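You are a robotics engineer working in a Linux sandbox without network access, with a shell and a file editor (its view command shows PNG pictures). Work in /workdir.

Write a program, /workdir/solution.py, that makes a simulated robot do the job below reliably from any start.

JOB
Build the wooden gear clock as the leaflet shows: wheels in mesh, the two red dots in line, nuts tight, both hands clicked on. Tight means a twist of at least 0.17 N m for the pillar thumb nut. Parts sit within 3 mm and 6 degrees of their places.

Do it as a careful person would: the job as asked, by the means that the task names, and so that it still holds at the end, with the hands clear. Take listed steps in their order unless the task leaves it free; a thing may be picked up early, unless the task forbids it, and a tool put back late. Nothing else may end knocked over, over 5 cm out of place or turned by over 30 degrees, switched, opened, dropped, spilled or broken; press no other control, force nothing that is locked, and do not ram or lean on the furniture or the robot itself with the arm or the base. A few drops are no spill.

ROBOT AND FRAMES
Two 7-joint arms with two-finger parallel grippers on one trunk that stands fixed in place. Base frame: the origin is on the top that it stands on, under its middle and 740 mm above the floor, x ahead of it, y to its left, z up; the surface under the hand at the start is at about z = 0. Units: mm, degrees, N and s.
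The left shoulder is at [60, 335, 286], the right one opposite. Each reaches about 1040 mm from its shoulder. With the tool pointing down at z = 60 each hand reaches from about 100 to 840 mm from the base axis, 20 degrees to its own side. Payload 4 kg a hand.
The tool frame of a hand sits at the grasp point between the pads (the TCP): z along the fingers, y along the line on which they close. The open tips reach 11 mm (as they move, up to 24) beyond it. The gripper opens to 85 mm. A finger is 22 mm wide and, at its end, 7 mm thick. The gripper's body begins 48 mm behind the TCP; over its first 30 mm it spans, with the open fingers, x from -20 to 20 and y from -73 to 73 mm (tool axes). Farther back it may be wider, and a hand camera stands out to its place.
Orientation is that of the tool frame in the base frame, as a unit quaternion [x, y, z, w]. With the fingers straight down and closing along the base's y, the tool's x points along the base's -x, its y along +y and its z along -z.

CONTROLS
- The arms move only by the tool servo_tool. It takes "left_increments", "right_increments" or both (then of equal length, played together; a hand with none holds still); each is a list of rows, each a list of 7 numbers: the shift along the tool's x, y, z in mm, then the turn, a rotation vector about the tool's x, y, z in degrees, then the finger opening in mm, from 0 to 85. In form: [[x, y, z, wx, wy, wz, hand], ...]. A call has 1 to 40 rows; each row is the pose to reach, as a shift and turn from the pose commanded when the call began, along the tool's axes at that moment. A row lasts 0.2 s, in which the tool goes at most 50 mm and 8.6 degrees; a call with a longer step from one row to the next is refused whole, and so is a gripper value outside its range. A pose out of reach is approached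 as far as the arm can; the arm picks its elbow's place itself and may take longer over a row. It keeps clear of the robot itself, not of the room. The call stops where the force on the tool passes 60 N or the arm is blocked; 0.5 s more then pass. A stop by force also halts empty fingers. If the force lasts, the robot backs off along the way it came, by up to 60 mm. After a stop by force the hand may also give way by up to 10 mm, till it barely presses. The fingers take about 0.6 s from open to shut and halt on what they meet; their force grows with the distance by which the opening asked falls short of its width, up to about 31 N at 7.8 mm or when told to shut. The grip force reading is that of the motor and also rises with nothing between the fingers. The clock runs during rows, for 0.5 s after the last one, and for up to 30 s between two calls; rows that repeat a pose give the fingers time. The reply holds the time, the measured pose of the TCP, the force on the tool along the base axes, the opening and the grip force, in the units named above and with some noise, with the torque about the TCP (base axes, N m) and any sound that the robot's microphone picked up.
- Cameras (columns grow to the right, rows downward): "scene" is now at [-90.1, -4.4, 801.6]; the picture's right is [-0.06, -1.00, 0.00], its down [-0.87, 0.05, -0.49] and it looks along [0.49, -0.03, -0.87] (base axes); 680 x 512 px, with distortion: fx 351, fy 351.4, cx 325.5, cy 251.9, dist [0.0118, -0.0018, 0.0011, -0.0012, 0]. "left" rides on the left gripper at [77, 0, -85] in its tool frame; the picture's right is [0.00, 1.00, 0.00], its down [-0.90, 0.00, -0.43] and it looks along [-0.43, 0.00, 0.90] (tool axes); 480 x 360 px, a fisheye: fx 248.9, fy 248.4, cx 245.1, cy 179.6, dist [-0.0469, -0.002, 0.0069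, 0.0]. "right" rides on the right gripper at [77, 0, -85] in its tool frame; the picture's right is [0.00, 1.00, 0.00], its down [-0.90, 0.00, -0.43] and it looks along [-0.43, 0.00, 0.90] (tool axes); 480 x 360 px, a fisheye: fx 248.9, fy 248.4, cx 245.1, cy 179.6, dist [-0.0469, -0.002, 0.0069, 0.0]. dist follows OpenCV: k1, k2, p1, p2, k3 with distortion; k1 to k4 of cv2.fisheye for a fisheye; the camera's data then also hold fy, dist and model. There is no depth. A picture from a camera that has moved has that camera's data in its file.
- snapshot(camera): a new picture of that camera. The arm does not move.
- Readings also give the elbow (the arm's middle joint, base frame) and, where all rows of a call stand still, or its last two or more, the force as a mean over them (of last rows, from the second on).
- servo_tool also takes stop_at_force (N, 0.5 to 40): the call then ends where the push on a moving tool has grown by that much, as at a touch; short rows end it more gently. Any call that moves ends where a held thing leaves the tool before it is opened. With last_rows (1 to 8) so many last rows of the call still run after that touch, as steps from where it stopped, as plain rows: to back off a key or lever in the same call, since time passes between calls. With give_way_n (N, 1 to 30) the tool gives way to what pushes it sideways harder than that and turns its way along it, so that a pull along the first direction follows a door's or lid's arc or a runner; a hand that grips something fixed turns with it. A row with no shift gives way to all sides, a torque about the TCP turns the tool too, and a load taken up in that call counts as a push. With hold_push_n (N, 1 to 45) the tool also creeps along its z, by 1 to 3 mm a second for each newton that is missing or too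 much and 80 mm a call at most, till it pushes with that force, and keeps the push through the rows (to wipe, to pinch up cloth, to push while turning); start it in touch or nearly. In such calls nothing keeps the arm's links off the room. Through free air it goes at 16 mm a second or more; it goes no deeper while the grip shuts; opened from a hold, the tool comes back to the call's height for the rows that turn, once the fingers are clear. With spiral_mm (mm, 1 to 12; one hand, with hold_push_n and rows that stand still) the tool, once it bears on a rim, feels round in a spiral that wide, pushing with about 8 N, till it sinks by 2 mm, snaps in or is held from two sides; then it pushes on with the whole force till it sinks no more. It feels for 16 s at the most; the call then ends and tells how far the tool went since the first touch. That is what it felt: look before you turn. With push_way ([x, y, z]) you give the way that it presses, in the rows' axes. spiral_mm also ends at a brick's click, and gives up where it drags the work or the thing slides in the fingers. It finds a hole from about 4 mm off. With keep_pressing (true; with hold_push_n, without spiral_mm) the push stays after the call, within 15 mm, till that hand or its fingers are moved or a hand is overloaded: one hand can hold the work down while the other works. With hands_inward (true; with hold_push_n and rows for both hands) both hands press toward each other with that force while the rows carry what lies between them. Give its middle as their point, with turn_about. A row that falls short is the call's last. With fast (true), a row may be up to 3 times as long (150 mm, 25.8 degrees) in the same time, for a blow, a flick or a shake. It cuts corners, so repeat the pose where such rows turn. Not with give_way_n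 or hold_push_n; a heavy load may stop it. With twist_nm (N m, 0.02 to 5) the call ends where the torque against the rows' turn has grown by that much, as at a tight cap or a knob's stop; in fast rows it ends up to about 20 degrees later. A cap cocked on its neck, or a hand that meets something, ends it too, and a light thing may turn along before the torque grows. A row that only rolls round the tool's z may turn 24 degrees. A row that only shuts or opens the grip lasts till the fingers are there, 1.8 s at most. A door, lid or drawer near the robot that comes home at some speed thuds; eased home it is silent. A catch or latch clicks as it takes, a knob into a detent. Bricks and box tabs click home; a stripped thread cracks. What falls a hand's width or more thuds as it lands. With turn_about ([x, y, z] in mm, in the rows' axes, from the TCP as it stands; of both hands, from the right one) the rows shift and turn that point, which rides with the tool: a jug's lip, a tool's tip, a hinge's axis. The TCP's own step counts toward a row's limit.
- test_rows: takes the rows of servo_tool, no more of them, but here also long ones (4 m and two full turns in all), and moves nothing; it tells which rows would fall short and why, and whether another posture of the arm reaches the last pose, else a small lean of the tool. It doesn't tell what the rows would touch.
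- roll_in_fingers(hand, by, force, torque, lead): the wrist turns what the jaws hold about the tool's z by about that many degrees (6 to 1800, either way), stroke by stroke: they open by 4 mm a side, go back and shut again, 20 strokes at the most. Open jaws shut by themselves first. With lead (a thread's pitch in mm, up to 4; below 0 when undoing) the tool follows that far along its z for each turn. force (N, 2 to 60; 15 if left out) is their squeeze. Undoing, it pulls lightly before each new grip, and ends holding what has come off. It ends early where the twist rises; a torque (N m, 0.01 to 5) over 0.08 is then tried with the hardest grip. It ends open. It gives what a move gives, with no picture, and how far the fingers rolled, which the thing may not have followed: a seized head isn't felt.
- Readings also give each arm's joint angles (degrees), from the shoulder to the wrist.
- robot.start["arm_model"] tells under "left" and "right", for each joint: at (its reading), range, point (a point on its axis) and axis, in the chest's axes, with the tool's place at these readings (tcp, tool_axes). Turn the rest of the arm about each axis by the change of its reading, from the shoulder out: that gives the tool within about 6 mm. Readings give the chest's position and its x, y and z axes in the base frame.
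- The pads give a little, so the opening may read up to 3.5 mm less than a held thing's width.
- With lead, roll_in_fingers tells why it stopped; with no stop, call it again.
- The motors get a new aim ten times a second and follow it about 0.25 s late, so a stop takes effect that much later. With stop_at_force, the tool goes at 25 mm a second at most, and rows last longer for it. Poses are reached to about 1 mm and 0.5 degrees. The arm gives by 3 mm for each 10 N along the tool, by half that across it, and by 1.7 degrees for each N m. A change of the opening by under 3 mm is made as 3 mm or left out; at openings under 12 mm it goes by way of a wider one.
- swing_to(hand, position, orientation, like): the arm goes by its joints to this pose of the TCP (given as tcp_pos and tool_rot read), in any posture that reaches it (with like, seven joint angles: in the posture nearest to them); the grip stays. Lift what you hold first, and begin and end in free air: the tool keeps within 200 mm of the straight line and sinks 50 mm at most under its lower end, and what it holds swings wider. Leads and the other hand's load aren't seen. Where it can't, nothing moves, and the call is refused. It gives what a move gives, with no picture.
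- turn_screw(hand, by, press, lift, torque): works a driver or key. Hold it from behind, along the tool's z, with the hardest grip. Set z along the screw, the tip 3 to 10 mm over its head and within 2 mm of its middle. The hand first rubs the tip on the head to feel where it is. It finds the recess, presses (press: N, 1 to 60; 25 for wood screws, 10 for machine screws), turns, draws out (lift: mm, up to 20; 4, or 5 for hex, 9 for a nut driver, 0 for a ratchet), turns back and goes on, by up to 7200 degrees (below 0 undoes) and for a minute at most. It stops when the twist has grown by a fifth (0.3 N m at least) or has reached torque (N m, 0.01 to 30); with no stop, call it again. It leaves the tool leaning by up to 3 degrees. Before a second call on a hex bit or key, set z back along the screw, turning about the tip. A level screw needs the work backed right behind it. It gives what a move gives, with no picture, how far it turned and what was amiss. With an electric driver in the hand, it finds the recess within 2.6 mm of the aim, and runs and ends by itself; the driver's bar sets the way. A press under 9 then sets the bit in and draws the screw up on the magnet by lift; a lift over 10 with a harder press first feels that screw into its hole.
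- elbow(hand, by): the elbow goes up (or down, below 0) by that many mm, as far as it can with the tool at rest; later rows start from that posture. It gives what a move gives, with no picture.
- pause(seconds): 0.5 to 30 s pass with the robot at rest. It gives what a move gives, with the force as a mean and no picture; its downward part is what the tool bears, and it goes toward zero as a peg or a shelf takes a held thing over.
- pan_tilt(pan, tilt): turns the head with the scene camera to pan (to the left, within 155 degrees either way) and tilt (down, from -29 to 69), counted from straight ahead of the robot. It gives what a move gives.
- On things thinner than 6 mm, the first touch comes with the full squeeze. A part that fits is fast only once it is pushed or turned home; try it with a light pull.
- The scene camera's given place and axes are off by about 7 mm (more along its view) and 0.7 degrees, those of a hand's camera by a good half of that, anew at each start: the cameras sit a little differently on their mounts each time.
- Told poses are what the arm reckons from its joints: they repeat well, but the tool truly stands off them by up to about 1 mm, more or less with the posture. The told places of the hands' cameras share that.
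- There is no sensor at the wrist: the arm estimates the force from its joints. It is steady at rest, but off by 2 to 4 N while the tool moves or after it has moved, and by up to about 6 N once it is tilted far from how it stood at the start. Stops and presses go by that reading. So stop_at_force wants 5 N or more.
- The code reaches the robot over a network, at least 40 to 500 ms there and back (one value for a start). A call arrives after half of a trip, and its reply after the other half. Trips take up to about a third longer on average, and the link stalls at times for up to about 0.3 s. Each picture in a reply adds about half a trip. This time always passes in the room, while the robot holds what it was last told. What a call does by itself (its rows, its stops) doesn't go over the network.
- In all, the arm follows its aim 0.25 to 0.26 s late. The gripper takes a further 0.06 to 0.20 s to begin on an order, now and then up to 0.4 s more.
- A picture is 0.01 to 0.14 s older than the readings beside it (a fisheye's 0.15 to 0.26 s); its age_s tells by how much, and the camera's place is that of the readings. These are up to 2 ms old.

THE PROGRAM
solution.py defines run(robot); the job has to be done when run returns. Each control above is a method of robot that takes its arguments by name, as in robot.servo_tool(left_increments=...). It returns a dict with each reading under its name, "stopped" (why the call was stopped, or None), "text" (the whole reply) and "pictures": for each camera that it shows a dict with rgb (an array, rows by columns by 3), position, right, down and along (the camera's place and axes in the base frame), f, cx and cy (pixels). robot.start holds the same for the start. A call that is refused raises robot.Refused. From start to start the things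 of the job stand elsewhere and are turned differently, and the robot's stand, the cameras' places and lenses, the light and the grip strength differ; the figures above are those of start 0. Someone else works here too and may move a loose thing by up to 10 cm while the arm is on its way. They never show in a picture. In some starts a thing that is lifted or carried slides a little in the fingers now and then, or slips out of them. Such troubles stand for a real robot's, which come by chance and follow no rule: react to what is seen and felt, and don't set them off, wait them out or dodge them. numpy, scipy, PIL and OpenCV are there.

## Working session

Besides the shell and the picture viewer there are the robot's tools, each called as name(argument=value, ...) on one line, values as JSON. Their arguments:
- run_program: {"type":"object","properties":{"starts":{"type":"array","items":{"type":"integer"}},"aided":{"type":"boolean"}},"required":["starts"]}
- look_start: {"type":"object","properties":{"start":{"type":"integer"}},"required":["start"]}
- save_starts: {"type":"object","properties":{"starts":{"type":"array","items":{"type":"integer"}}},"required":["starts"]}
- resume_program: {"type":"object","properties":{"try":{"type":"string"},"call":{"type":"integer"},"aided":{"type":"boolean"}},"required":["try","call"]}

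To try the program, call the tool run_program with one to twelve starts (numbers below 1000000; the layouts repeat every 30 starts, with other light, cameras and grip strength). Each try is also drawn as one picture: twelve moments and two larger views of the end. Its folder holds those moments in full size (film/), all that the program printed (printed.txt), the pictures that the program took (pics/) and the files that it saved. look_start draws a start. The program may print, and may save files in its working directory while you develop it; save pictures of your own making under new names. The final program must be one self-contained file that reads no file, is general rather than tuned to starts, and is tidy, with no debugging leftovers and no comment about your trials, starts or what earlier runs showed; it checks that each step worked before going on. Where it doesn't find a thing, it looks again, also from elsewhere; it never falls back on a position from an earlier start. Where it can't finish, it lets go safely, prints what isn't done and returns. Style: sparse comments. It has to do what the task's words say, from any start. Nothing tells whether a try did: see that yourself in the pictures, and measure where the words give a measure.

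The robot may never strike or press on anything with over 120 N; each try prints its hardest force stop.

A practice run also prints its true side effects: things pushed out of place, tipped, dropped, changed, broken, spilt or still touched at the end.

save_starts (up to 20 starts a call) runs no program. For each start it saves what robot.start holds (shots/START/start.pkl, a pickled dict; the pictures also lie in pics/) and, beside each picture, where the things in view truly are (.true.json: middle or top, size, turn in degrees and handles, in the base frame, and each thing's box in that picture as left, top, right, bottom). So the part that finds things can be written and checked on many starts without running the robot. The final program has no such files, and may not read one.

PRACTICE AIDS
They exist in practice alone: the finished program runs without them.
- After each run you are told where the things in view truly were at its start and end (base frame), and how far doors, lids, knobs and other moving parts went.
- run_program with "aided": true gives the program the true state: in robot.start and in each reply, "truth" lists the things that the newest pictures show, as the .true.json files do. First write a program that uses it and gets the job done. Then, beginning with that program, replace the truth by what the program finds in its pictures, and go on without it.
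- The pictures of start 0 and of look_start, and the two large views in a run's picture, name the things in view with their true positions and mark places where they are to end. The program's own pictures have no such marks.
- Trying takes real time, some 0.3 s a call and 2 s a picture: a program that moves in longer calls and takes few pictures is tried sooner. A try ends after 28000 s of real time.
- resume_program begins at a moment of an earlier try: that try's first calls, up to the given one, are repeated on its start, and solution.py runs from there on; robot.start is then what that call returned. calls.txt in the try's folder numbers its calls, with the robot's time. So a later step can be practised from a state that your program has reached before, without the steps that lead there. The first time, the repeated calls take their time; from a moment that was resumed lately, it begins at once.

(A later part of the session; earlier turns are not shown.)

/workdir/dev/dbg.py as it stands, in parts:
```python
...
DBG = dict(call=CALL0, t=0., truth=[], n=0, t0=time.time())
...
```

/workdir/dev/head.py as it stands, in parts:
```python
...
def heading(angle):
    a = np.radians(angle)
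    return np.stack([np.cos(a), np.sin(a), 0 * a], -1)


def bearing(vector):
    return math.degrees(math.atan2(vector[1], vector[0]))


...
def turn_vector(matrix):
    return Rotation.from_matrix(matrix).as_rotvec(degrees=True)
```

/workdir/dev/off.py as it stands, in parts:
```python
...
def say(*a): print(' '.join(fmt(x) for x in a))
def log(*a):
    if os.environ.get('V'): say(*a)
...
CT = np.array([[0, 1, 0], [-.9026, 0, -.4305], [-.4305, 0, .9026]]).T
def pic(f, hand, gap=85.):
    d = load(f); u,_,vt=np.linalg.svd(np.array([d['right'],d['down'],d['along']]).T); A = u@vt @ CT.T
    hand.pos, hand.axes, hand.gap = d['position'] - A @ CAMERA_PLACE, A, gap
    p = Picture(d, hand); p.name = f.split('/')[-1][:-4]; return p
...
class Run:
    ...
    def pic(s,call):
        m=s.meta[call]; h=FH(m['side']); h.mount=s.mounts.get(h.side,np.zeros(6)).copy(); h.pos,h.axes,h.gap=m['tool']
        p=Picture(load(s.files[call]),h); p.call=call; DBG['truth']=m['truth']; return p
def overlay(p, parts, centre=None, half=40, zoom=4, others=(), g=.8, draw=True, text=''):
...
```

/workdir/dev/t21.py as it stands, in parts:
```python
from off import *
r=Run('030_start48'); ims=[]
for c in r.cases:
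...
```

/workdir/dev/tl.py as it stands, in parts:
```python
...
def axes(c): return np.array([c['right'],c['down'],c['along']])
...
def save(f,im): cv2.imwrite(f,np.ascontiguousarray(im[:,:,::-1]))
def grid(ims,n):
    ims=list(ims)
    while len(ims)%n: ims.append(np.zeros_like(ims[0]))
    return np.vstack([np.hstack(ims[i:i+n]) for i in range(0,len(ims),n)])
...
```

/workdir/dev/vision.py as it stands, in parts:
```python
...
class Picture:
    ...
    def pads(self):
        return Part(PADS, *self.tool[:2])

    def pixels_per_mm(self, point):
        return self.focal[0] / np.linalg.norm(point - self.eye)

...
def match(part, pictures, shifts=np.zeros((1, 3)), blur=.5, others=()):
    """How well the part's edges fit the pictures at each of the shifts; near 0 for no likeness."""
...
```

View /workdir/v/a.png

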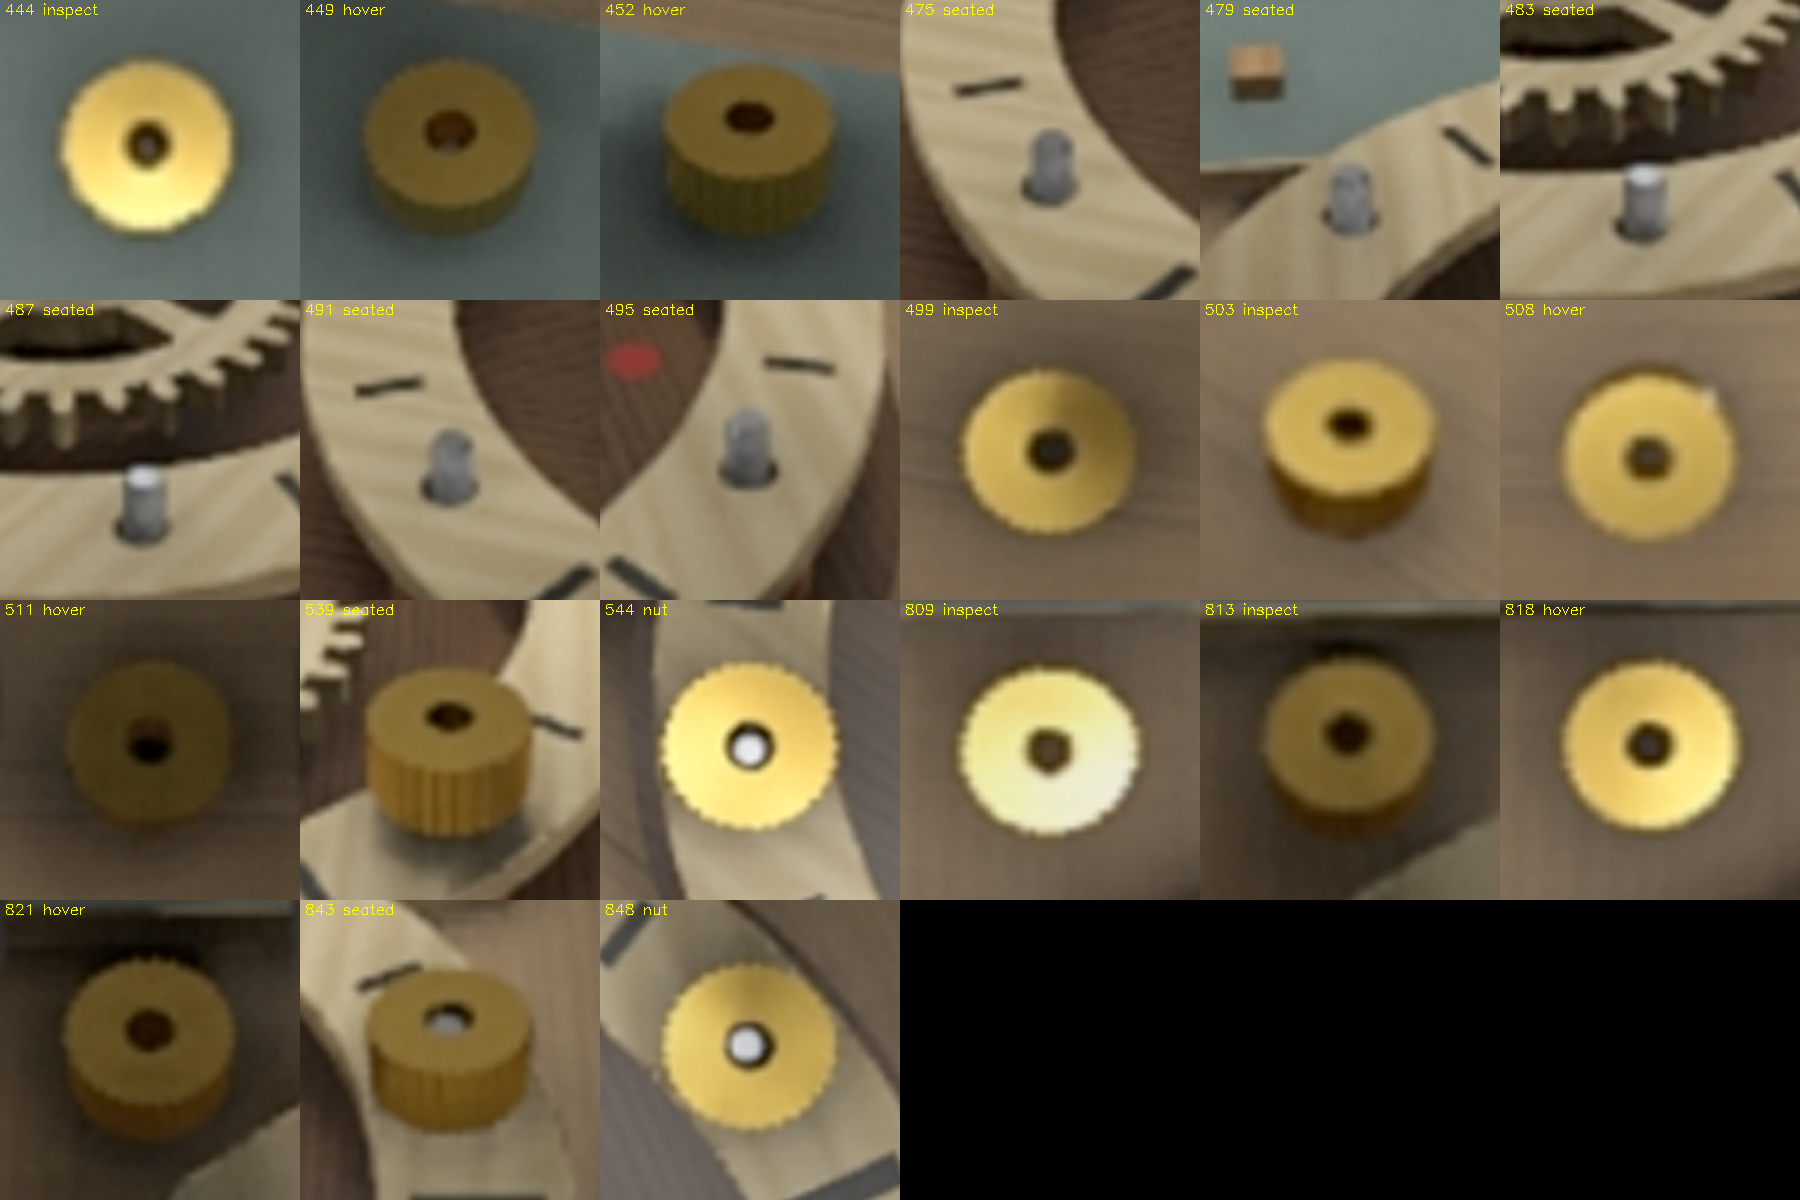

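```bash
cd /workdir/runs; grep -H calibrated 030_*/log.txt | sed 's/030_start//;s/.log.txt//' | cut -c1-210; echo; sed -n '/== step 11/,$p' 030_start53/log.txt | grep -v "offset\|spare\|stock" | cut -c1-170 | head -50
```

```text
31:40 52s calibrated left [0.20 0.18 1.74 -0.42 -0.37 -0.59] [320.4 -15.1 -0.49] -4.91 0.12 [0.78 0.78 0.79 0.76 0.78 0.76] ERR[1.30 0.80 -0.50] T0 S0.1
31:78 102s calibrated right [2.25 1.50 -3.49 -0.01 -0.62 0.62] [319.4 -16.3 0.16] -5.28 0.15 [0.78 0.78 0.78 0.73 0.77 0.68] ERR[0.40 -0.20 0.20] T0 S-0.3
34:40 56s calibrated left [-1.56 2.18 9.22 -0.45 0.16 0.43] [268.1 -45.6 0.04] -6.00 0.11 [0.79 0.77 0.82 0.75 0.71 0.76] ERR[-0.90 0.30 0.00] T0 S-0.0
34:78 100s calibrated right [-0.96 0.92 5.88 -0.14 -0.11 -0.02] [269.3 -46.0 -0.10] -5.93 0.11 [0.81 0.79 0.83 0.77 0.73 0.77] ERR[0.20 -0.00 -0.10] T0 S0.1
38:40 50s calibrated left [0.57 -0.85 -0.49 0.77 -0.58 -0.18] [238.2 -53.6 -0.81] -7.88 0.40 [0.78 0.78 0.79 0.79 0.67 0.70] ERR[0.30 -2.40 -0.80] T0 S0.1
38:78 96s calibrated right [1.18 -1.32 -3.38 -0.13 0.21 -0.07] [236.9 -50.4 0.51] -7.64 0.15 [0.80 0.80 0.83 0.79 0.73 0.72] ERR[-1.20 0.50 0.50] T0 S0.4
43:40 53s calibrated left [-1.25 -0.82 4.42 0.11 0.59 -0.15] [281.6 38.5 -0.08] -0.10 0.33 [0.74 0.71 0.74 0.75 0.69 0.65] ERR[-1.20 -1.40 -0.10] T0 S-0.1
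43:78 109s calibrated right [-0.16 -0.90 3.95 0.51 0.19 -0.10] [282.8 40.5 -0.09] -0.11 0.04 [0.72 0.70 0.76 0.74 0.63 0.69] ERR[-0.10 0.50 -0.10] T0 S-0.1
45:40 46s calibrated left [-2.16 -5.53 -3.37 -0.46 0.07 0.27] [259.4 85.7 0.06] 5.59 0.23 [0.80 0.78 0.79 0.78 0.72 0.77] ERR[-0.50 0.60 0.10] T0 S-0.4
45:78 92s calibrated right [-0.99 1.84 4.99 -0.29 0.31 -0.25] [259.9 84.7 0.17] 5.57 0.07 [0.79 0.78 0.81 0.81 0.74] ERR[-0.10 -0.20 0.20] T0 S-0.4
47:40 50s calibrated left [0.22 -2.68 -7.12 0.22 -0.81 -0.22] [290.5 88.4 0.23] 86.8 0.18 [0.75 0.77 0.76 0.80 0.75 0.77] ERR[1.50 -0.50 0.20] T0 S-0.2
47:78 98s calibrated right [2.90 -1.17 7.73 -0.47 0.17 0.11] [288.3 89.7 0.33] 86.9 0.07 [0.76 0.76 0.75 0.76 0.72] ERR[-0.70 0.80 0.30] T0 S-0.1
48:40 58s calibrated left [-3.61 0.26 -9.72 0.17 0.51 0.11] [262.8 -64.0 0.44] -0.93 0.24 [0.73 0.73 0.76 0.72 0.69 0.66] ERR[-2.10 -0.10 0.40] T0 S0.1
48:78 103s calibrated right [0.31 0.61 2.73 -0.01 0.39 -0.24] [264.9 -63.9 0.31] -0.60 0.09 [0.81 0.81 0.82 0.81 0.75 0.78] ERR[-0.10 0.10 0.30] T0 S0.4
53:40 62s calibrated left [-2.03 4.85 -0.89 0.30 -0.08 0.51] [232.8 -13.2 0.88] -2.56 0.48 [0.71 0.71 0.73 0.72 0.58 0.63] ERR[-1.00 -2.00 0.90] T0 S-0.6
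53:78 114s calibrated right [-3.58 3.58 1.24 -0.00 0.38 0.31] [233.6 -11.0 -0.68] -2.09 0.19 [0.80 0.79 0.82 0.81 0.72 0.67] ERR[-0.30 0.00 -0.70] T0 S-0.1
55:41 75s calibrated left [1.54 -4.03 2.55 0.50 -0.31 -0.46] [217.2 -91.6 -0.39] -177.8 0.23 [0.80 0.80 0.83 0.79 0.75] ERR[1.10 -1.60 -0.40] T0 S0.2
55:79 137s calibrated right [5.10 0.80 2.77 -0.36 -0.06 -0.29] [216.0 -89.9 0.11] -177.9 0.18 [0.81 0.81 0.82 0.82 0.75 0.72] ERR[-0.10 0.00 0.10] T0 S0.1
56:40 48s calibrated left [0.58 0.92 -2.50 -0.52 0.07 -0.01] [320.9 0.10 0.22] -3.22 0.20 [0.80 0.78 0.81 0.77 0.77 0.73] ERR[0.90 1.00 0.20] T0 S-0.2
56:78 94s calibrated right [2.95 -1.57 6.74 -0.19 0.02 -0.00] [320.6 -1.88 0.09] -3.26 0.13 [0.83 0.82 0.84 0.84 0.81 0.76] ERR[0.50 -0.80 0.10] T0 S-0.3
63:40 51s calibrated left [-0.86 3.53 1.24 -0.07 0.51 0.17] [301.9 -14.0 -0.68] 1.36 0.29 [0.76 0.71 0.76 0.72 0.70 0.74] ERR[-0.90 0.90 -0.70] T0 S0.4
63:78 96s calibrated right [-1.01 1.63 6.98 0.11 0.60 -0.08] [303.7 -14.7 -0.02] 1.39 0.12 [0.79 0.76 0.81 0.78 0.77 0.72] ERR[0.60 0.30 -0.00] T0 S0.4
80:40 56s calibrated left [-0.74 -1.72 -2.80 -0.26 0.03 0.21] [334.0 45.7 -0.15] 4.36 0.16 [0.70 0.71 0.71 0.71 0.65 0.66] ERR[-0.00 1.60 -0.10] T0 S-0.6
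80:78 114s calibrated right [-1.94 0.08 2.38 -0.05 -0.24 -0.08] [334.7 43.5 -0.07] 4.53 0.25 [0.75 0.76 0.77 0.73 0.66 0.71] ERR[0.60 -0.40 -0.10] T0 S-0.5

1061 1640s == step 11 short hand real 4087
1069 1649s inspected right short hand [299.0 -257.1 20.7] 0.00 -5.28 0.58 [0.58] ERR[-1.10 1.30 0.70] T0 S-0.3
1070 1649s grip right 18.1 [298.8 -257.1 45.9] -185.3 8 to seat
1077 1659s hover [-0.49 -0.87 -2.08] 0.57 ERR[-1.50 0.70 -1.40] T0 S0.5
1079 1664s closed 30.7 [-0.07 0.24 0.31] [0.50 1.80 0.40] J [9 29 -6 135 0 23 -20]
1081 1665s in hand [3.91 0.00 25.2] [-0.00 -0.01 0.00] [0.28 -0.00 1.09] 0.49 ERR[-1.50 0.50 -1.40] T0 S0.4
1087 1671s in hand [3.91 -0.01 25.2] [0.00 0.00 -0.00] [-0.00 0.00 0.14] 0.41 ERR[-0.50 -0.60 -1.60] T0 S-0.5
1087 1671s    plate [-0.27 -0.18 0.00] -0.02 0.70 ERR[0.10 -0.60 -0.70] T0 S-0.1
1087 1671s    near [0.11 -0.14 0.00] 0.34
1091 1675s in hand [3.91 -0.01 25.2] [-0.00 -0.00 -0.00] [1.40 -0.02 9.78] 0.46 ERR[-1.40 -1.40 -1.60] T0 S0.1
1091 1675s    plate [-0.51 -0.25 0.00] 0.03 0.77 ERR[-0.30 -1.00 -0.70] T0 S-0.1
1092 1678s    ! servo_tool stopped in row 2 (right hand): the held thing left the tool; the commanded pose is now the measured one
1092 1678s    oops it slipped out of the fingers
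1094 1680s TROUBLE short hand it slipped out of the fingers
1098 1683s    plate [-0.63 0.02 0.00] 0.05 0.81 ERR[-0.40 -0.70 -0.70] T0 S-0.1
1098 1683s seated? [0.35 -0.38 4.36] 0.00 -17.7 0.20 ERR[-2.20 4.40 9.70] T50 S24.2
1102 1688s    plate [0.02 0.10 0.00] 0.04 0.80 ERR[-0.40 -0.60 -0.70] T0 S-0.0
1102 1688s seated? [0.10 0.02 1.73] 0.00 -1.61 0.16 ERR[-3.50 9.60 7.10] T50 S40.4
1106 1695s    plate [0.15 -0.25 0.00] -0.06 0.78 ERR[-0.30 -0.90 -0.70] T0 S-0.1
1106 1695s seated? [-0.24 -0.05 -1.76] 0.00 -32.4 0.35 ERR[-2.70 0.30 3.60] T50 S9.5
1114 1702s inspected right short hand [219.6 -21.9 62.7] 0.00 -3.54 0.35 [0.35 0.19 0.17] ERR[-3.50 0.00 -3.30] T50 S15.5
1146 1765s inspected right short hand [296.8 -259.8 13.0] 0.00 -100.1 0.31 [0.30 0.31 0.25 0.19] ERR[53.9 -253.5 -53.0] T50 S-81.1
1146 1765s    swing right [62.6 15.7 51.1 136.6 -21.5 35.4 95.1] [300.3 -237.9 121.8]
1198 1855s inspected right short hand [290.4 -308.8 20.9] 0.00 -6.03 0.37 [0.33 0.36 0.37 0.32] ERR[67.3 -287.6 -45.1] T50 S13.0
1206 1876s inspected right short hand [301.1 -256.2 18.5] 0.00 -120.0 0.31 [0.31 0.31 0.28 0.22] ERR[52.6 -247.9 -47.5] T50 S-101.0
1240 1932s inspected left short hand [344.3 172.6 7.44] 0.00 94.4 0.21 [0.20 0.21 0.15 0.17] ERR[103.0 212.5 -58.6] T50 S113.4
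1274 1986s inspected right short hand [298.7 -312.2 16.3] 0.00 -0.97 0.36 [0.33 0.33 0.36 0.16] ERR[75.7 -289.5 -49.7] T50 S18.0
1282 2007s inspected right short hand [289.7 -310.8 16.9] 0.00 -0.97 0.36 [0.36 0.32 0.36 0.25] ERR[66.7 -288.1 -49.1] T50 S18.0
1316 2059s inspected left short hand [356.9 171.9 -4.25] 0.00 7.43 0.24 [0.14 0.24 0.17 0.17] ERR[133.8 197.1 -70.3] T50 S26.4
1324 2078s inspected left short hand [468.1 -60.5 42.5] 0.00 -52.0 0.19 [0.18 0.19 0.15 0.15] ERR[238.5 -50.9 -23.5] T50 S-33.0
1324 2078s TROUBLE short hand it is not to be seen
1328 2096s    plate [0.14 -1.46 0.00] -0.43 0.74 ERR[-0.10 -2.30 0.90] T0 S-0.5
1328 2096s seated? [0.32 -0.28 -0.29] 0.00 -41.0 0.20 ERR[-2.70 -4.00 6.60] T50 S0.4
1332 2101s    plate [-1.01 1.04 0.00] 0.12 0.77 ERR[-1.10 -1.30 0.90] T0 S-0.4
1332 2101s seated? [0.06 0.06 -1.31] 0.00 -38.9 0.35 ERR[-3.80 -2.00 5.60] T50 S2.7
1336 2108s    plate [0.55 -2.27 0.00] 0.23 0.76 ERR[-0.60 -3.60 0.90] T0 S-0.2
1336 2108s seated? [0.07 -0.07 0.77] 0.00 37.5 0.12 ERR[-11.1 15.1 7.60] T50 S79.3
1346 2122s inspected right short hand [294.0 -321.4 6.89] 0.00 -12.2 0.46 [0.26 0.46 0.45 0.31] ERR[70.6 -301.9 -59.1] T50 S6.8
1354 2140s inspected right short hand [297.5 -251.6 47.2] 0.00 -43.6 0.41 [0.29 0.41 0.35 0.22] ERR[69.8 -240.4 -18.8] T50 S-24.6
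1362 2158s inspected right short hand [297.0 -259.2 11.9] 0.00 -115.3 0.34 [0.19 0.34 0.34 0.29] ERR[49.7 -251.6 -54.1] T50 S-96.3
1378 2194s inspected right short hand [296.6 -259.6 13.6] 0.00 -95.0 0.33 [0.33 0.33 0.25 0.18] ERR[55.1 -253.5 -52.4] T50 S-76.0
1386 2215s inspected right short hand [298.4 -251.1 46.3] 0.00 -42.5 0.37 [0.31 0.37 0.31 0.21] ERR[70.9 -239.6 -19.7] T50 S-23.5
1394 2235s inspected right short hand [298.1 -260.4 4.94] 0.00 -115.4 0.30 [0.17 0.30 0.30 0.15] ERR[50.9 -252.7 -61.1] T50 S-96.4
1418 2282s inspected right short hand [301.5 -256.5 16.1] 0.00 -119.7 0.29 [0.29 0.29 0.26 0.19] ERR[53.1 -248.2 -49.9] T50 S-100.7
1446 2334s inspected right short hand [287.1 -269.1 -1.05] 0.00 -76.9 0.39 [0.12 0.39 0.19 0.34] ERR[50.9 -262.7 -67.1] T50 S-57.9
1456 2358s inspected left short hand [289.5 -310.3 13.4] 0.00 -1.20 0.35 [0.31 0.32 0.35 0.28] ERR[66.5 -287.6 -52.6] T50 S17.8
1466 2384s inspected right short hand [289.7 -309.5 17.7] 0.00 -2.36 0.38 [0.32 0.37 0.38 0.22] ERR[66.7 -287.2 -48.3] T50 S16.6
1498 2437s inspected right short hand [289.9 -311.8 14.3] 0.00 -9.03 0.32 [0.31 0.31 0.32 0.23] ERR[66.7 -291.5 -51.7] T50 S10.0
1506 2457s inspected right short hand [296.5 -251.0 46.7] 0.00 -168.7 0.39 [0.38 0.39 0.35 0.22] ERR[39.8 -231.3 -19.3] T50 S-149.7
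1514 2477s inspected right short hand [290.0 -310.8 16.1] 0.00 -1.25 0.31 [0.13 0.28 0.31 0.31] ERR[67.0 -288.2 -49.9] T50 S17.7
```

```bash
cd /workdir/dev; cat > t22.py <<'E'
from off import *
r=Run('030_start55'); ims=[]
for c in r.cases:
    if c['tag']=='held' and 820<c['call']<900:
        p=r.pic(c['call']); s=p.pixels_per_mm(c['part'].middle)
        T=[t for t in DBG['truth'] if 'short' in t['name']][0]; P=[t for t in DBG['truth'] if 'plate' in t['name']][0]
        say(c['call'],p.tool[0],bearing(p.tool[1][:,1])-90,'fit',c['part'].pos,c['part'].spin,'true hub',np.array(T['centre'])-17*heading(T['yaw']+90.),T['yaw']+90,'plate',P['centre'])
        im=overlay(p,[c['part']],half=110,zoom=2.4,text='%d %s'%(c['call'],c['tag']),g=.6)
        ims.append(im)
save('/workdir/v/a.png',grid(ims,3))
E
python3 t22.py | head
```

```text
825 [236.0 -2.00 84.7] -182.6 fit [235.9 -1.85 60.7] 177.7 true hub [234.9 -1.78 64.0] 174.0 plate [214.0 -89.0 35.0]
831 [178.1 -143.7 124.4] -123.5 fit [178.0 -143.9 100.4] -122.1 true hub [177.2 -144.4 104.0] 233.0 plate [214.0 -89.0 35.0]
835 [216.0 -92.3 104.7] -124.6 fit [215.9 -92.4 80.7] -123.6 true hub [215.5 -93.6 84.0] 232.0 plate [214.0 -89.0 35.0]
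884 [127.6 -118.5 85.5] -259.8 fit [127.8 -119.4 61.2] 101.0 true hub [128.0 -116.7 64.0] 100.0 plate [214.0 -90.0 35.0]
890 [178.8 -145.7 123.8] -123.5 fit [179.3 -145.0 99.5] -118.8 true hub [177.5 -146.9 103.0] 236.0 plate [214.0 -90.0 35.0]
894 [215.8 -92.8 104.9] -127.5 fit [216.3 -92.1 80.6] -122.8 true hub [214.5 -94.6 83.0] 232.0 plate [214.0 -90.0 35.0]
```

View /workdir/v/a.png

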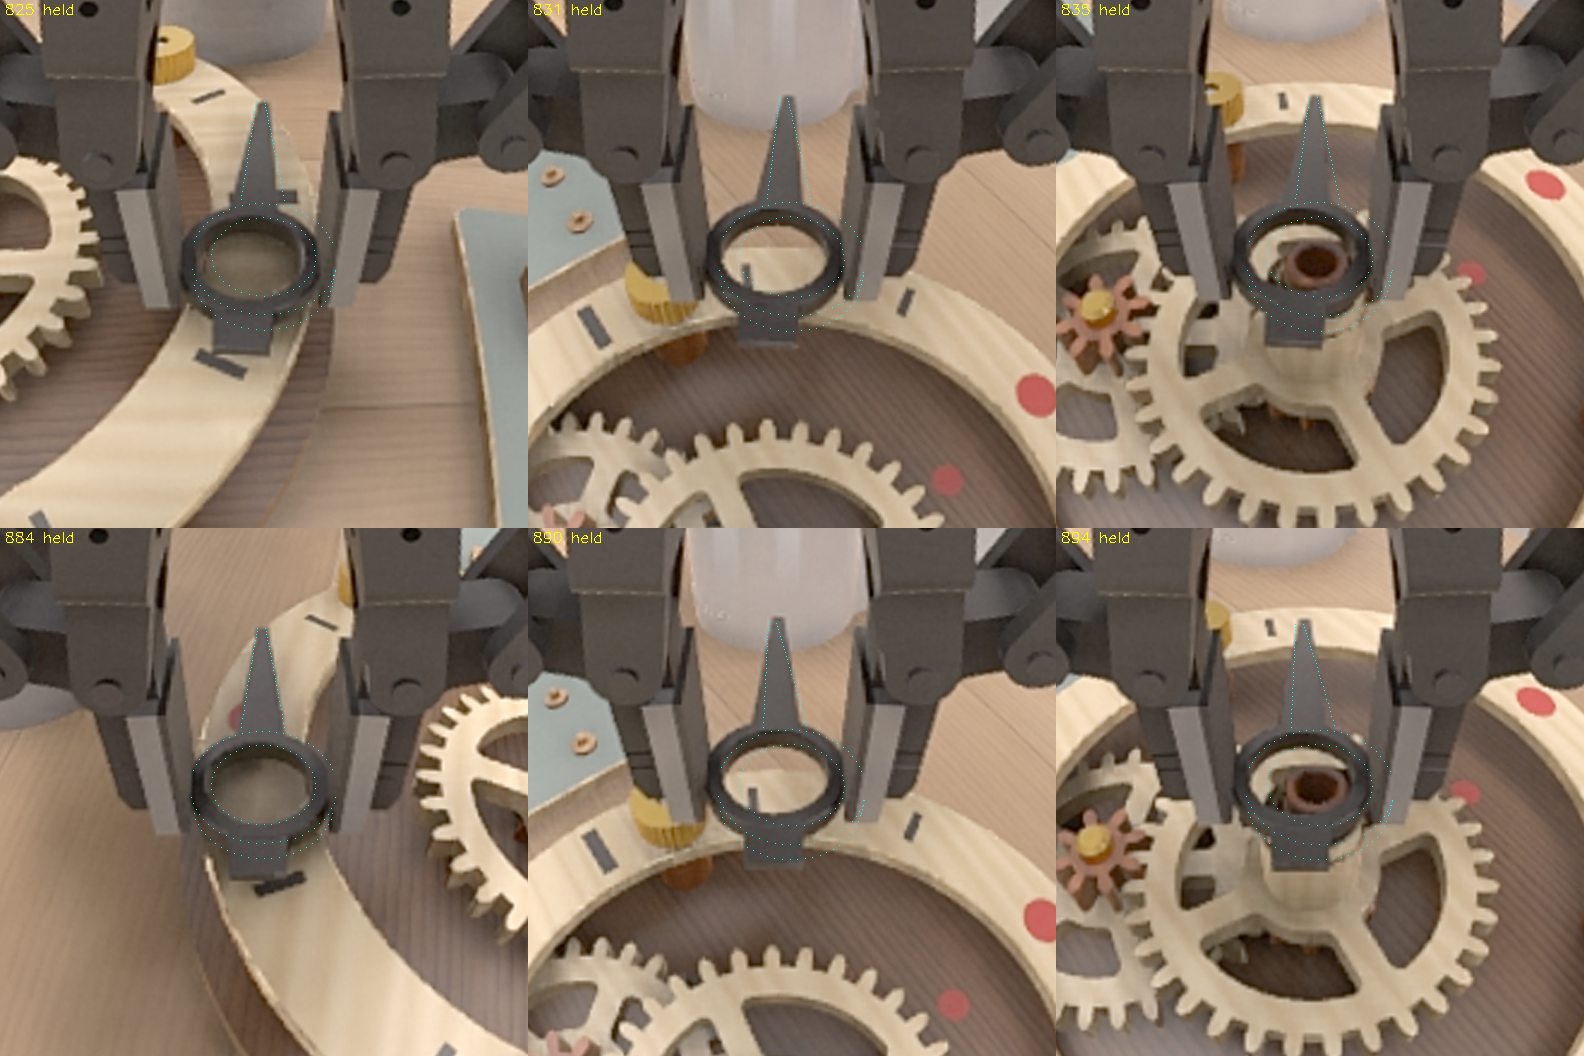

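```bash
cd /workdir/dev; cat > t23.py <<'E'
from off import *
import re
ims=[]
for d in sorted(glob.glob('/workdir/runs/030_*')):
    r=Run(os.path.basename(d)); ks=sorted(r.meta)
    for side in ('left','right'):
        if side not in r.mounts: 
            l=[l for l in open(d+'/log.txt') if 'calibrated '+side in l][-1]; r.mounts[side]=np.array(re.search(r'\[(.*?)\]',l).group(1).split(),float)
        K=[k for k in ks if r.meta[k]['side']==side and k<82]; P=[r.pic(k) for k in K]
        sc=[match(p.pads(),[p])[0] for p in P]
        # lateral scan
        offs=np.arange(-5,5.1,.25); S=sum(match(p.pads(),[p],np.outer(offs,p.tool[1][:,1])) for p in P)/len(P)
        print(r.name,side,np.round(sc,2),'best y',offs[S.argmax()],'%.2f'%S.max())
        if '55' in r.name: ims+=[overlay(p,[p.pads()],half=0,zoom=2) for p in (P[0],P[-1])]
save('/workdir/v/a.png',grid(ims,2))
E
python3 t23.py | cut -c1-150| head -30
```

```text
030_start31 left [0.86 0.86 0.88 0.84 0.86 0.8  0.38 0.79 0.16] best y 0.0 0.71
030_start31 right [0.89 0.89 0.86 0.84 0.84 0.81 0.85 0.81 0.88] best y 0.0 0.85
030_start34 left [0.88 0.9  0.9  0.93 0.86 0.8  0.51 0.73 0.1 ] best y 0.0 0.73
030_start34 right [0.9  0.93 0.9  0.89 0.82 0.89 0.87 0.86 0.87] best y 0.0 0.88
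030_start38 left [0.87 0.87 0.87 0.89 0.89 0.56 0.16 0.57 0.27] best y 0.0 0.66
030_start38 right [0.89 0.9  0.89 0.86 0.86 0.81 0.75 0.86 0.67] best y 0.0 0.83
030_start43 left [0.61 0.81 0.85 0.81 0.86 0.86 0.35 0.83 0.18] best y 0.25 0.70
030_start43 right [0.83 0.87 0.86 0.83 0.81 0.88 0.71 0.84 0.8 ] best y 0.0 0.83
030_start45 left [0.86 0.86 0.87 0.89 0.82 0.87 0.1  0.82 0.28] best y 0.0 0.71
030_start45 right [0.87 0.88 0.9  0.88 0.87 0.88 0.88 0.85 0.82] best y 0.0 0.87
030_start47 left [0.89 0.9  0.85 0.77 0.87 0.89 0.1  0.83 0.41] best y 0.0 0.72
030_start47 right [0.86 0.87 0.85 0.88 0.86 0.84 0.86 0.8  0.89] best y 0.0 0.86
030_start48 left [0.79 0.71 0.76 0.85 0.82 0.65 0.45 0.69 0.17] best y 0.25 0.66
030_start48 right [0.88 0.91 0.82 0.86 0.85 0.82 0.8  0.76 0.89] best y 0.0 0.84
030_start53 left [0.82 0.83 0.87 0.85 0.84 0.53 0.4  0.5  0.11] best y 0.0 0.64
030_start53 right [0.9  0.9  0.91 0.86 0.86 0.87 0.8  0.83 0.8 ] best y 0.0 0.86
030_start55 left [0.75 0.63 0.63 0.6  0.59 0.82 0.09 0.82 0.39] best y 0.5 0.62
030_start55 right [0.9  0.9  0.83 0.91 0.87 0.9  0.79 0.87 0.86] best y 0.0 0.87
030_start56 left [0.89 0.83 0.9  0.84 0.81 0.8  0.35 0.76 0.08] best y 0.0 0.70
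030_start56 right [0.86 0.89 0.85 0.88 0.81 0.79 0.89 0.83 0.72] best y 0.0 0.83
030_start63 left [0.7  0.77 0.83 0.8  0.83 0.8  0.34 0.85 0.43] best y 0.0 0.71
030_start63 right [0.85 0.9  0.89 0.84 0.88 0.85 0.65 0.87 0.87] best y 0.0 0.85
030_start80 left [0.86 0.87 0.83 0.85 0.83 0.85 0.15 0.84 0.37] best y 0.0 0.72
030_start80 right [0.85 0.88 0.86 0.84 0.83 0.83 0.85 0.82 0.7 ] best y 0.0 0.83
```

View /workdir/v/a.png

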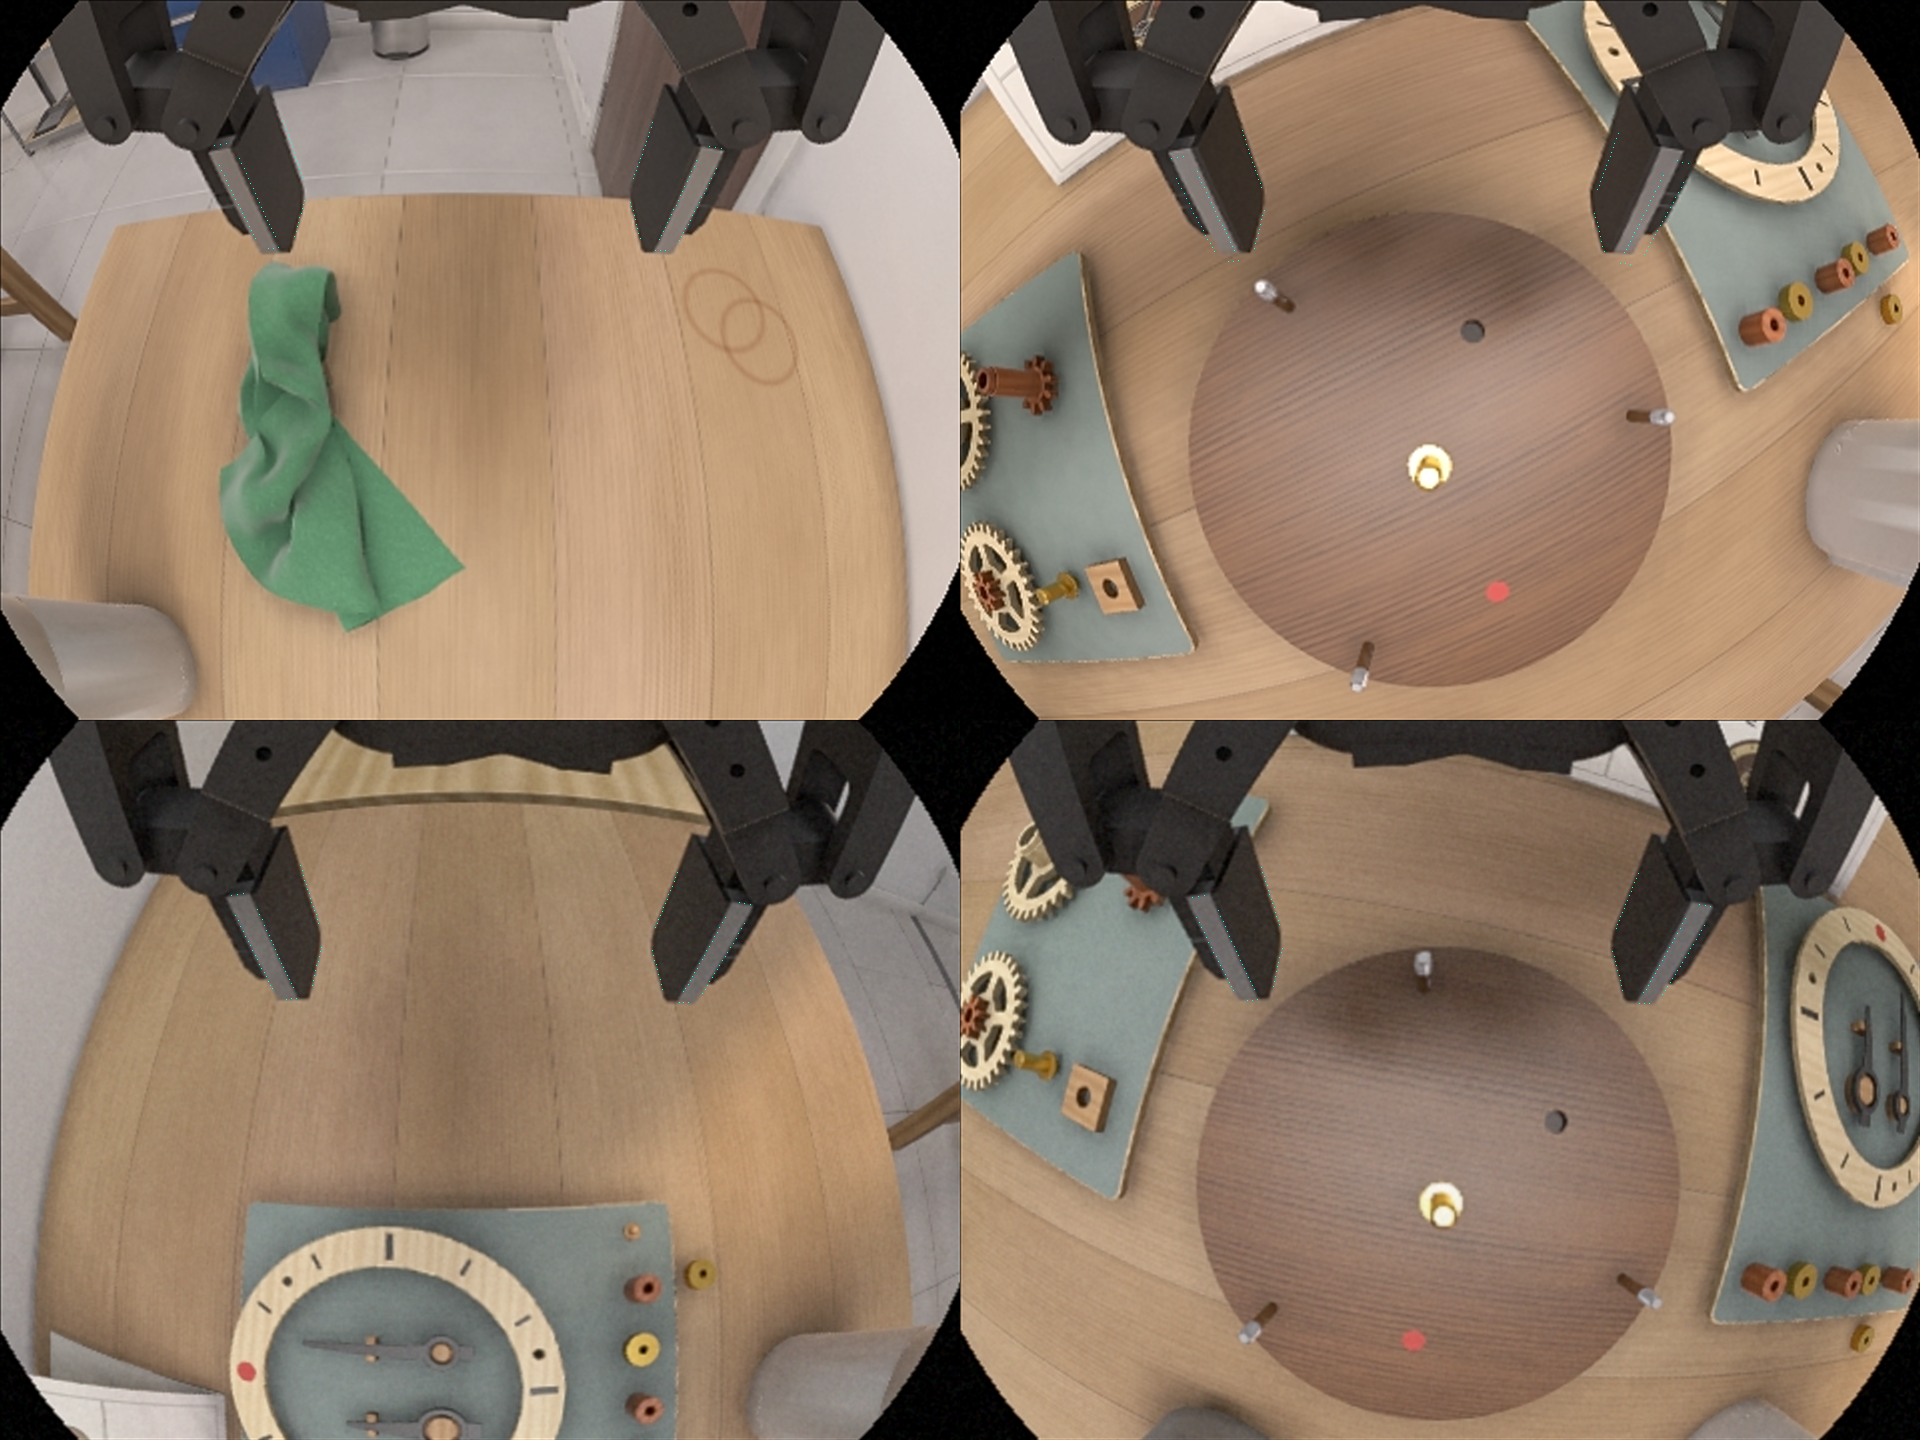

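```bash
cd /workdir/dev; cat > t24.py <<'E'
from off import *
for run in ('030_start55','030_start34'):
    r=Run(run); ks=sorted(r.meta)
    for side in ('left','right'):
        for k in [k for k in ks if r.meta[k]['side']==side and k<82]:
            p=r.pic(k); pos,axes,gap=p.tool; place,ca=p.told
            say(run[-2:],side,k,pos,round(bearing(axes[:,1])-90),'rel',(place-pos)@axes,turn_vector(axes.T@ca@CT.T),gap)
E
python3 t24.py | cut -c1-150| head -40; cat ../runs/030_start55/pics/$(ls ../runs/030_start55/pics | grep left.json | sed -n 8p)
```

```text
55 left 9 [299.4 507.2 245.4] 90 rel [78.6 -1.65 -84.2] [-0.11 -0.06 0.09] 85.2
55 left 13 [300.0 366.8 244.9] -270 rel [78.8 -1.30 -84.4] [-0.03 -0.06 0.13] 85.2
55 left 17 [300.0 226.9 245.3] -270 rel [78.7 -1.46 -84.4] [-0.02 0.01 0.03] 85.2
55 left 21 [299.7 86.7 245.3] 90 rel [78.8 -1.44 -84.0] [-0.05 -0.08 0.02] 85.2
55 left 25 [300.4 -53.4 244.8] 90 rel [78.6 -1.30 -84.2] [-0.08 -0.05 0.08] 85.2
55 left 29 [232.0 -62.3 156.4] 60 rel [77.7 -2.15 -84.6] [-0.04 0.05 0.10] 85.2
55 left 33 [188.7 -74.0 156.8] -210 rel [78.8 1.14 -84.4] [0.03 0.04 0.06] 85.2
55 left 37 [221.0 -81.1 160.5] 60 rel [78.2 -2.26 -84.4] [-0.02 -0.01 0.03] 85.2
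55 left 41 [282.8 -121.3 137.7] -25 rel [74.7 -1.13 -84.9] [-0.07 0.12 0.06] 85.2
55 right 47 [299.0 -507.7 245.9] -90 rel [77.0 -0.10 -84.0] [0.00 0.02 0.08] 85.2
55 right 51 [299.6 -367.1 245.0] -90 rel [76.9 -0.44 -84.2] [0.01 0.08 0.12] 85.2
55 right 55 [299.9 -227.2 244.7] -90 rel [76.6 -0.60 -84.1] [0.07 0.04 0.05] 85.2
55 right 59 [300.3 -87.0 244.8] -90 rel [77.0 -0.10 -84.2] [0.08 0.08 0.17] 85.2
55 right 63 [300.6 52.6 244.3] -90 rel [76.8 -0.64 -84.2] [0.07 0.08 -0.04] 85.2
55 right 67 [225.1 -121.3 156.0] -73 rel [77.1 -0.26 -84.1] [-0.00 -0.05 0.13] 85.2
55 right 71 [185.3 -100.5 155.5] -163 rel [76.5 -0.09 -84.6] [0.02 0.01 0.07] 85.2
55 right 75 [218.8 -100.1 160.1] -73 rel [77.2 -0.40 -83.9] [0.07 0.02 0.01] 85.2
55 right 79 [286.7 -74.1 137.6] 12 rel [76.8 -0.25 -84.4] [-0.12 0.08 0.02] 85.2
34 left 8 [300.5 506.9 244.7] 90 rel [77.2 1.58 -84.3] [0.08 0.04 0.00] 85.2
34 left 12 [299.6 367.1 244.5] -270 rel [77.2 1.52 -84.1] [0.08 -0.02 0.07] 85.2
34 left 16 [299.6 227.2 244.5] -270 rel [77.1 1.32 -84.5] [0.09 0.07 0.02] 85.2
34 left 20 [300.2 87.4 244.9] 90 rel [77.1 1.46 -84.1] [0.07 0.03 0.04] 85.2
34 left 24 [300.2 -53.0 244.7] 90 rel [76.9 1.64 -84.4] [0.15 0.09 -0.02] 85.2
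34 left 28 [281.3 -15.3 156.3] 68 rel [77.6 1.45 -84.4] [0.15 0.01 0.01] 85.2
34 left 32 [239.5 -33.5 155.6] -201 rel [75.5 0.78 -84.6] [-0.05 0.06 0.10] 85.2
34 left 36 [273.2 -35.9 159.7] 69 rel [77.7 1.03 -84.5] [0.10 -0.02 0.01] 85.2
34 left 40 [339.3 -66.6 137.4] -16 rel [77.9 -0.95 -84.1] [0.06 -0.09 0.05] 85.2
34 right 46 [300.9 -507.4 245.4] -90 rel [77.3 -0.07 -84.2] [-0.05 -0.12 0.01] 85.2
34 right 50 [300.5 -367.4 245.0] -90 rel [77.2 0.12 -84.3] [-0.11 -0.03 0.02] 85.2
34 right 54 [300.3 -227.4 244.7] -90 rel [76.9 0.06 -84.2] [-0.02 -0.00 0.01] 85.2
34 right 58 [299.6 -87.5 244.1] -90 rel [77.5 0.10 -84.3] [-0.12 -0.03 0.02] 85.2
34 right 62 [299.5 52.9 243.8] -90 rel [76.8 0.48 -84.5] [-0.12 0.00 0.06] 85.2
34 right 66 [277.3 -78.3 155.7] -75 rel [77.1 0.17 -84.3] [-0.10 -0.06 0.06] 85.2
34 right 70 [238.7 -54.6 155.9] -165 rel [77.0 -0.01 -84.5] [-0.06 0.13 0.06] 85.2
34 right 74 [272.1 -56.0 159.5] -76 rel [77.5 0.32 -84.2] [-0.10 -0.12 0.05] 85.2
34 right 78 [341.5 -34.6 137.4] 9 rel [76.8 0.35 -84.5] [0.00 -0.05 0.02] 85.2
{"position": [256.7, -114.3, 241.0], "right": [-0.5029, -0.8644, 0.0045], "down": [-0.7784, 0.4551, 0.4324], "along": [-0.3757, 0.214, -0.9016], "f": 248.9, "cx": 245.1, "cy": 179.6, "fy": 248.4, "dist": [-0.0469, -0.002, 0.0069, 0.0], "model": "fisheye", "age_s": 0.203}
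```

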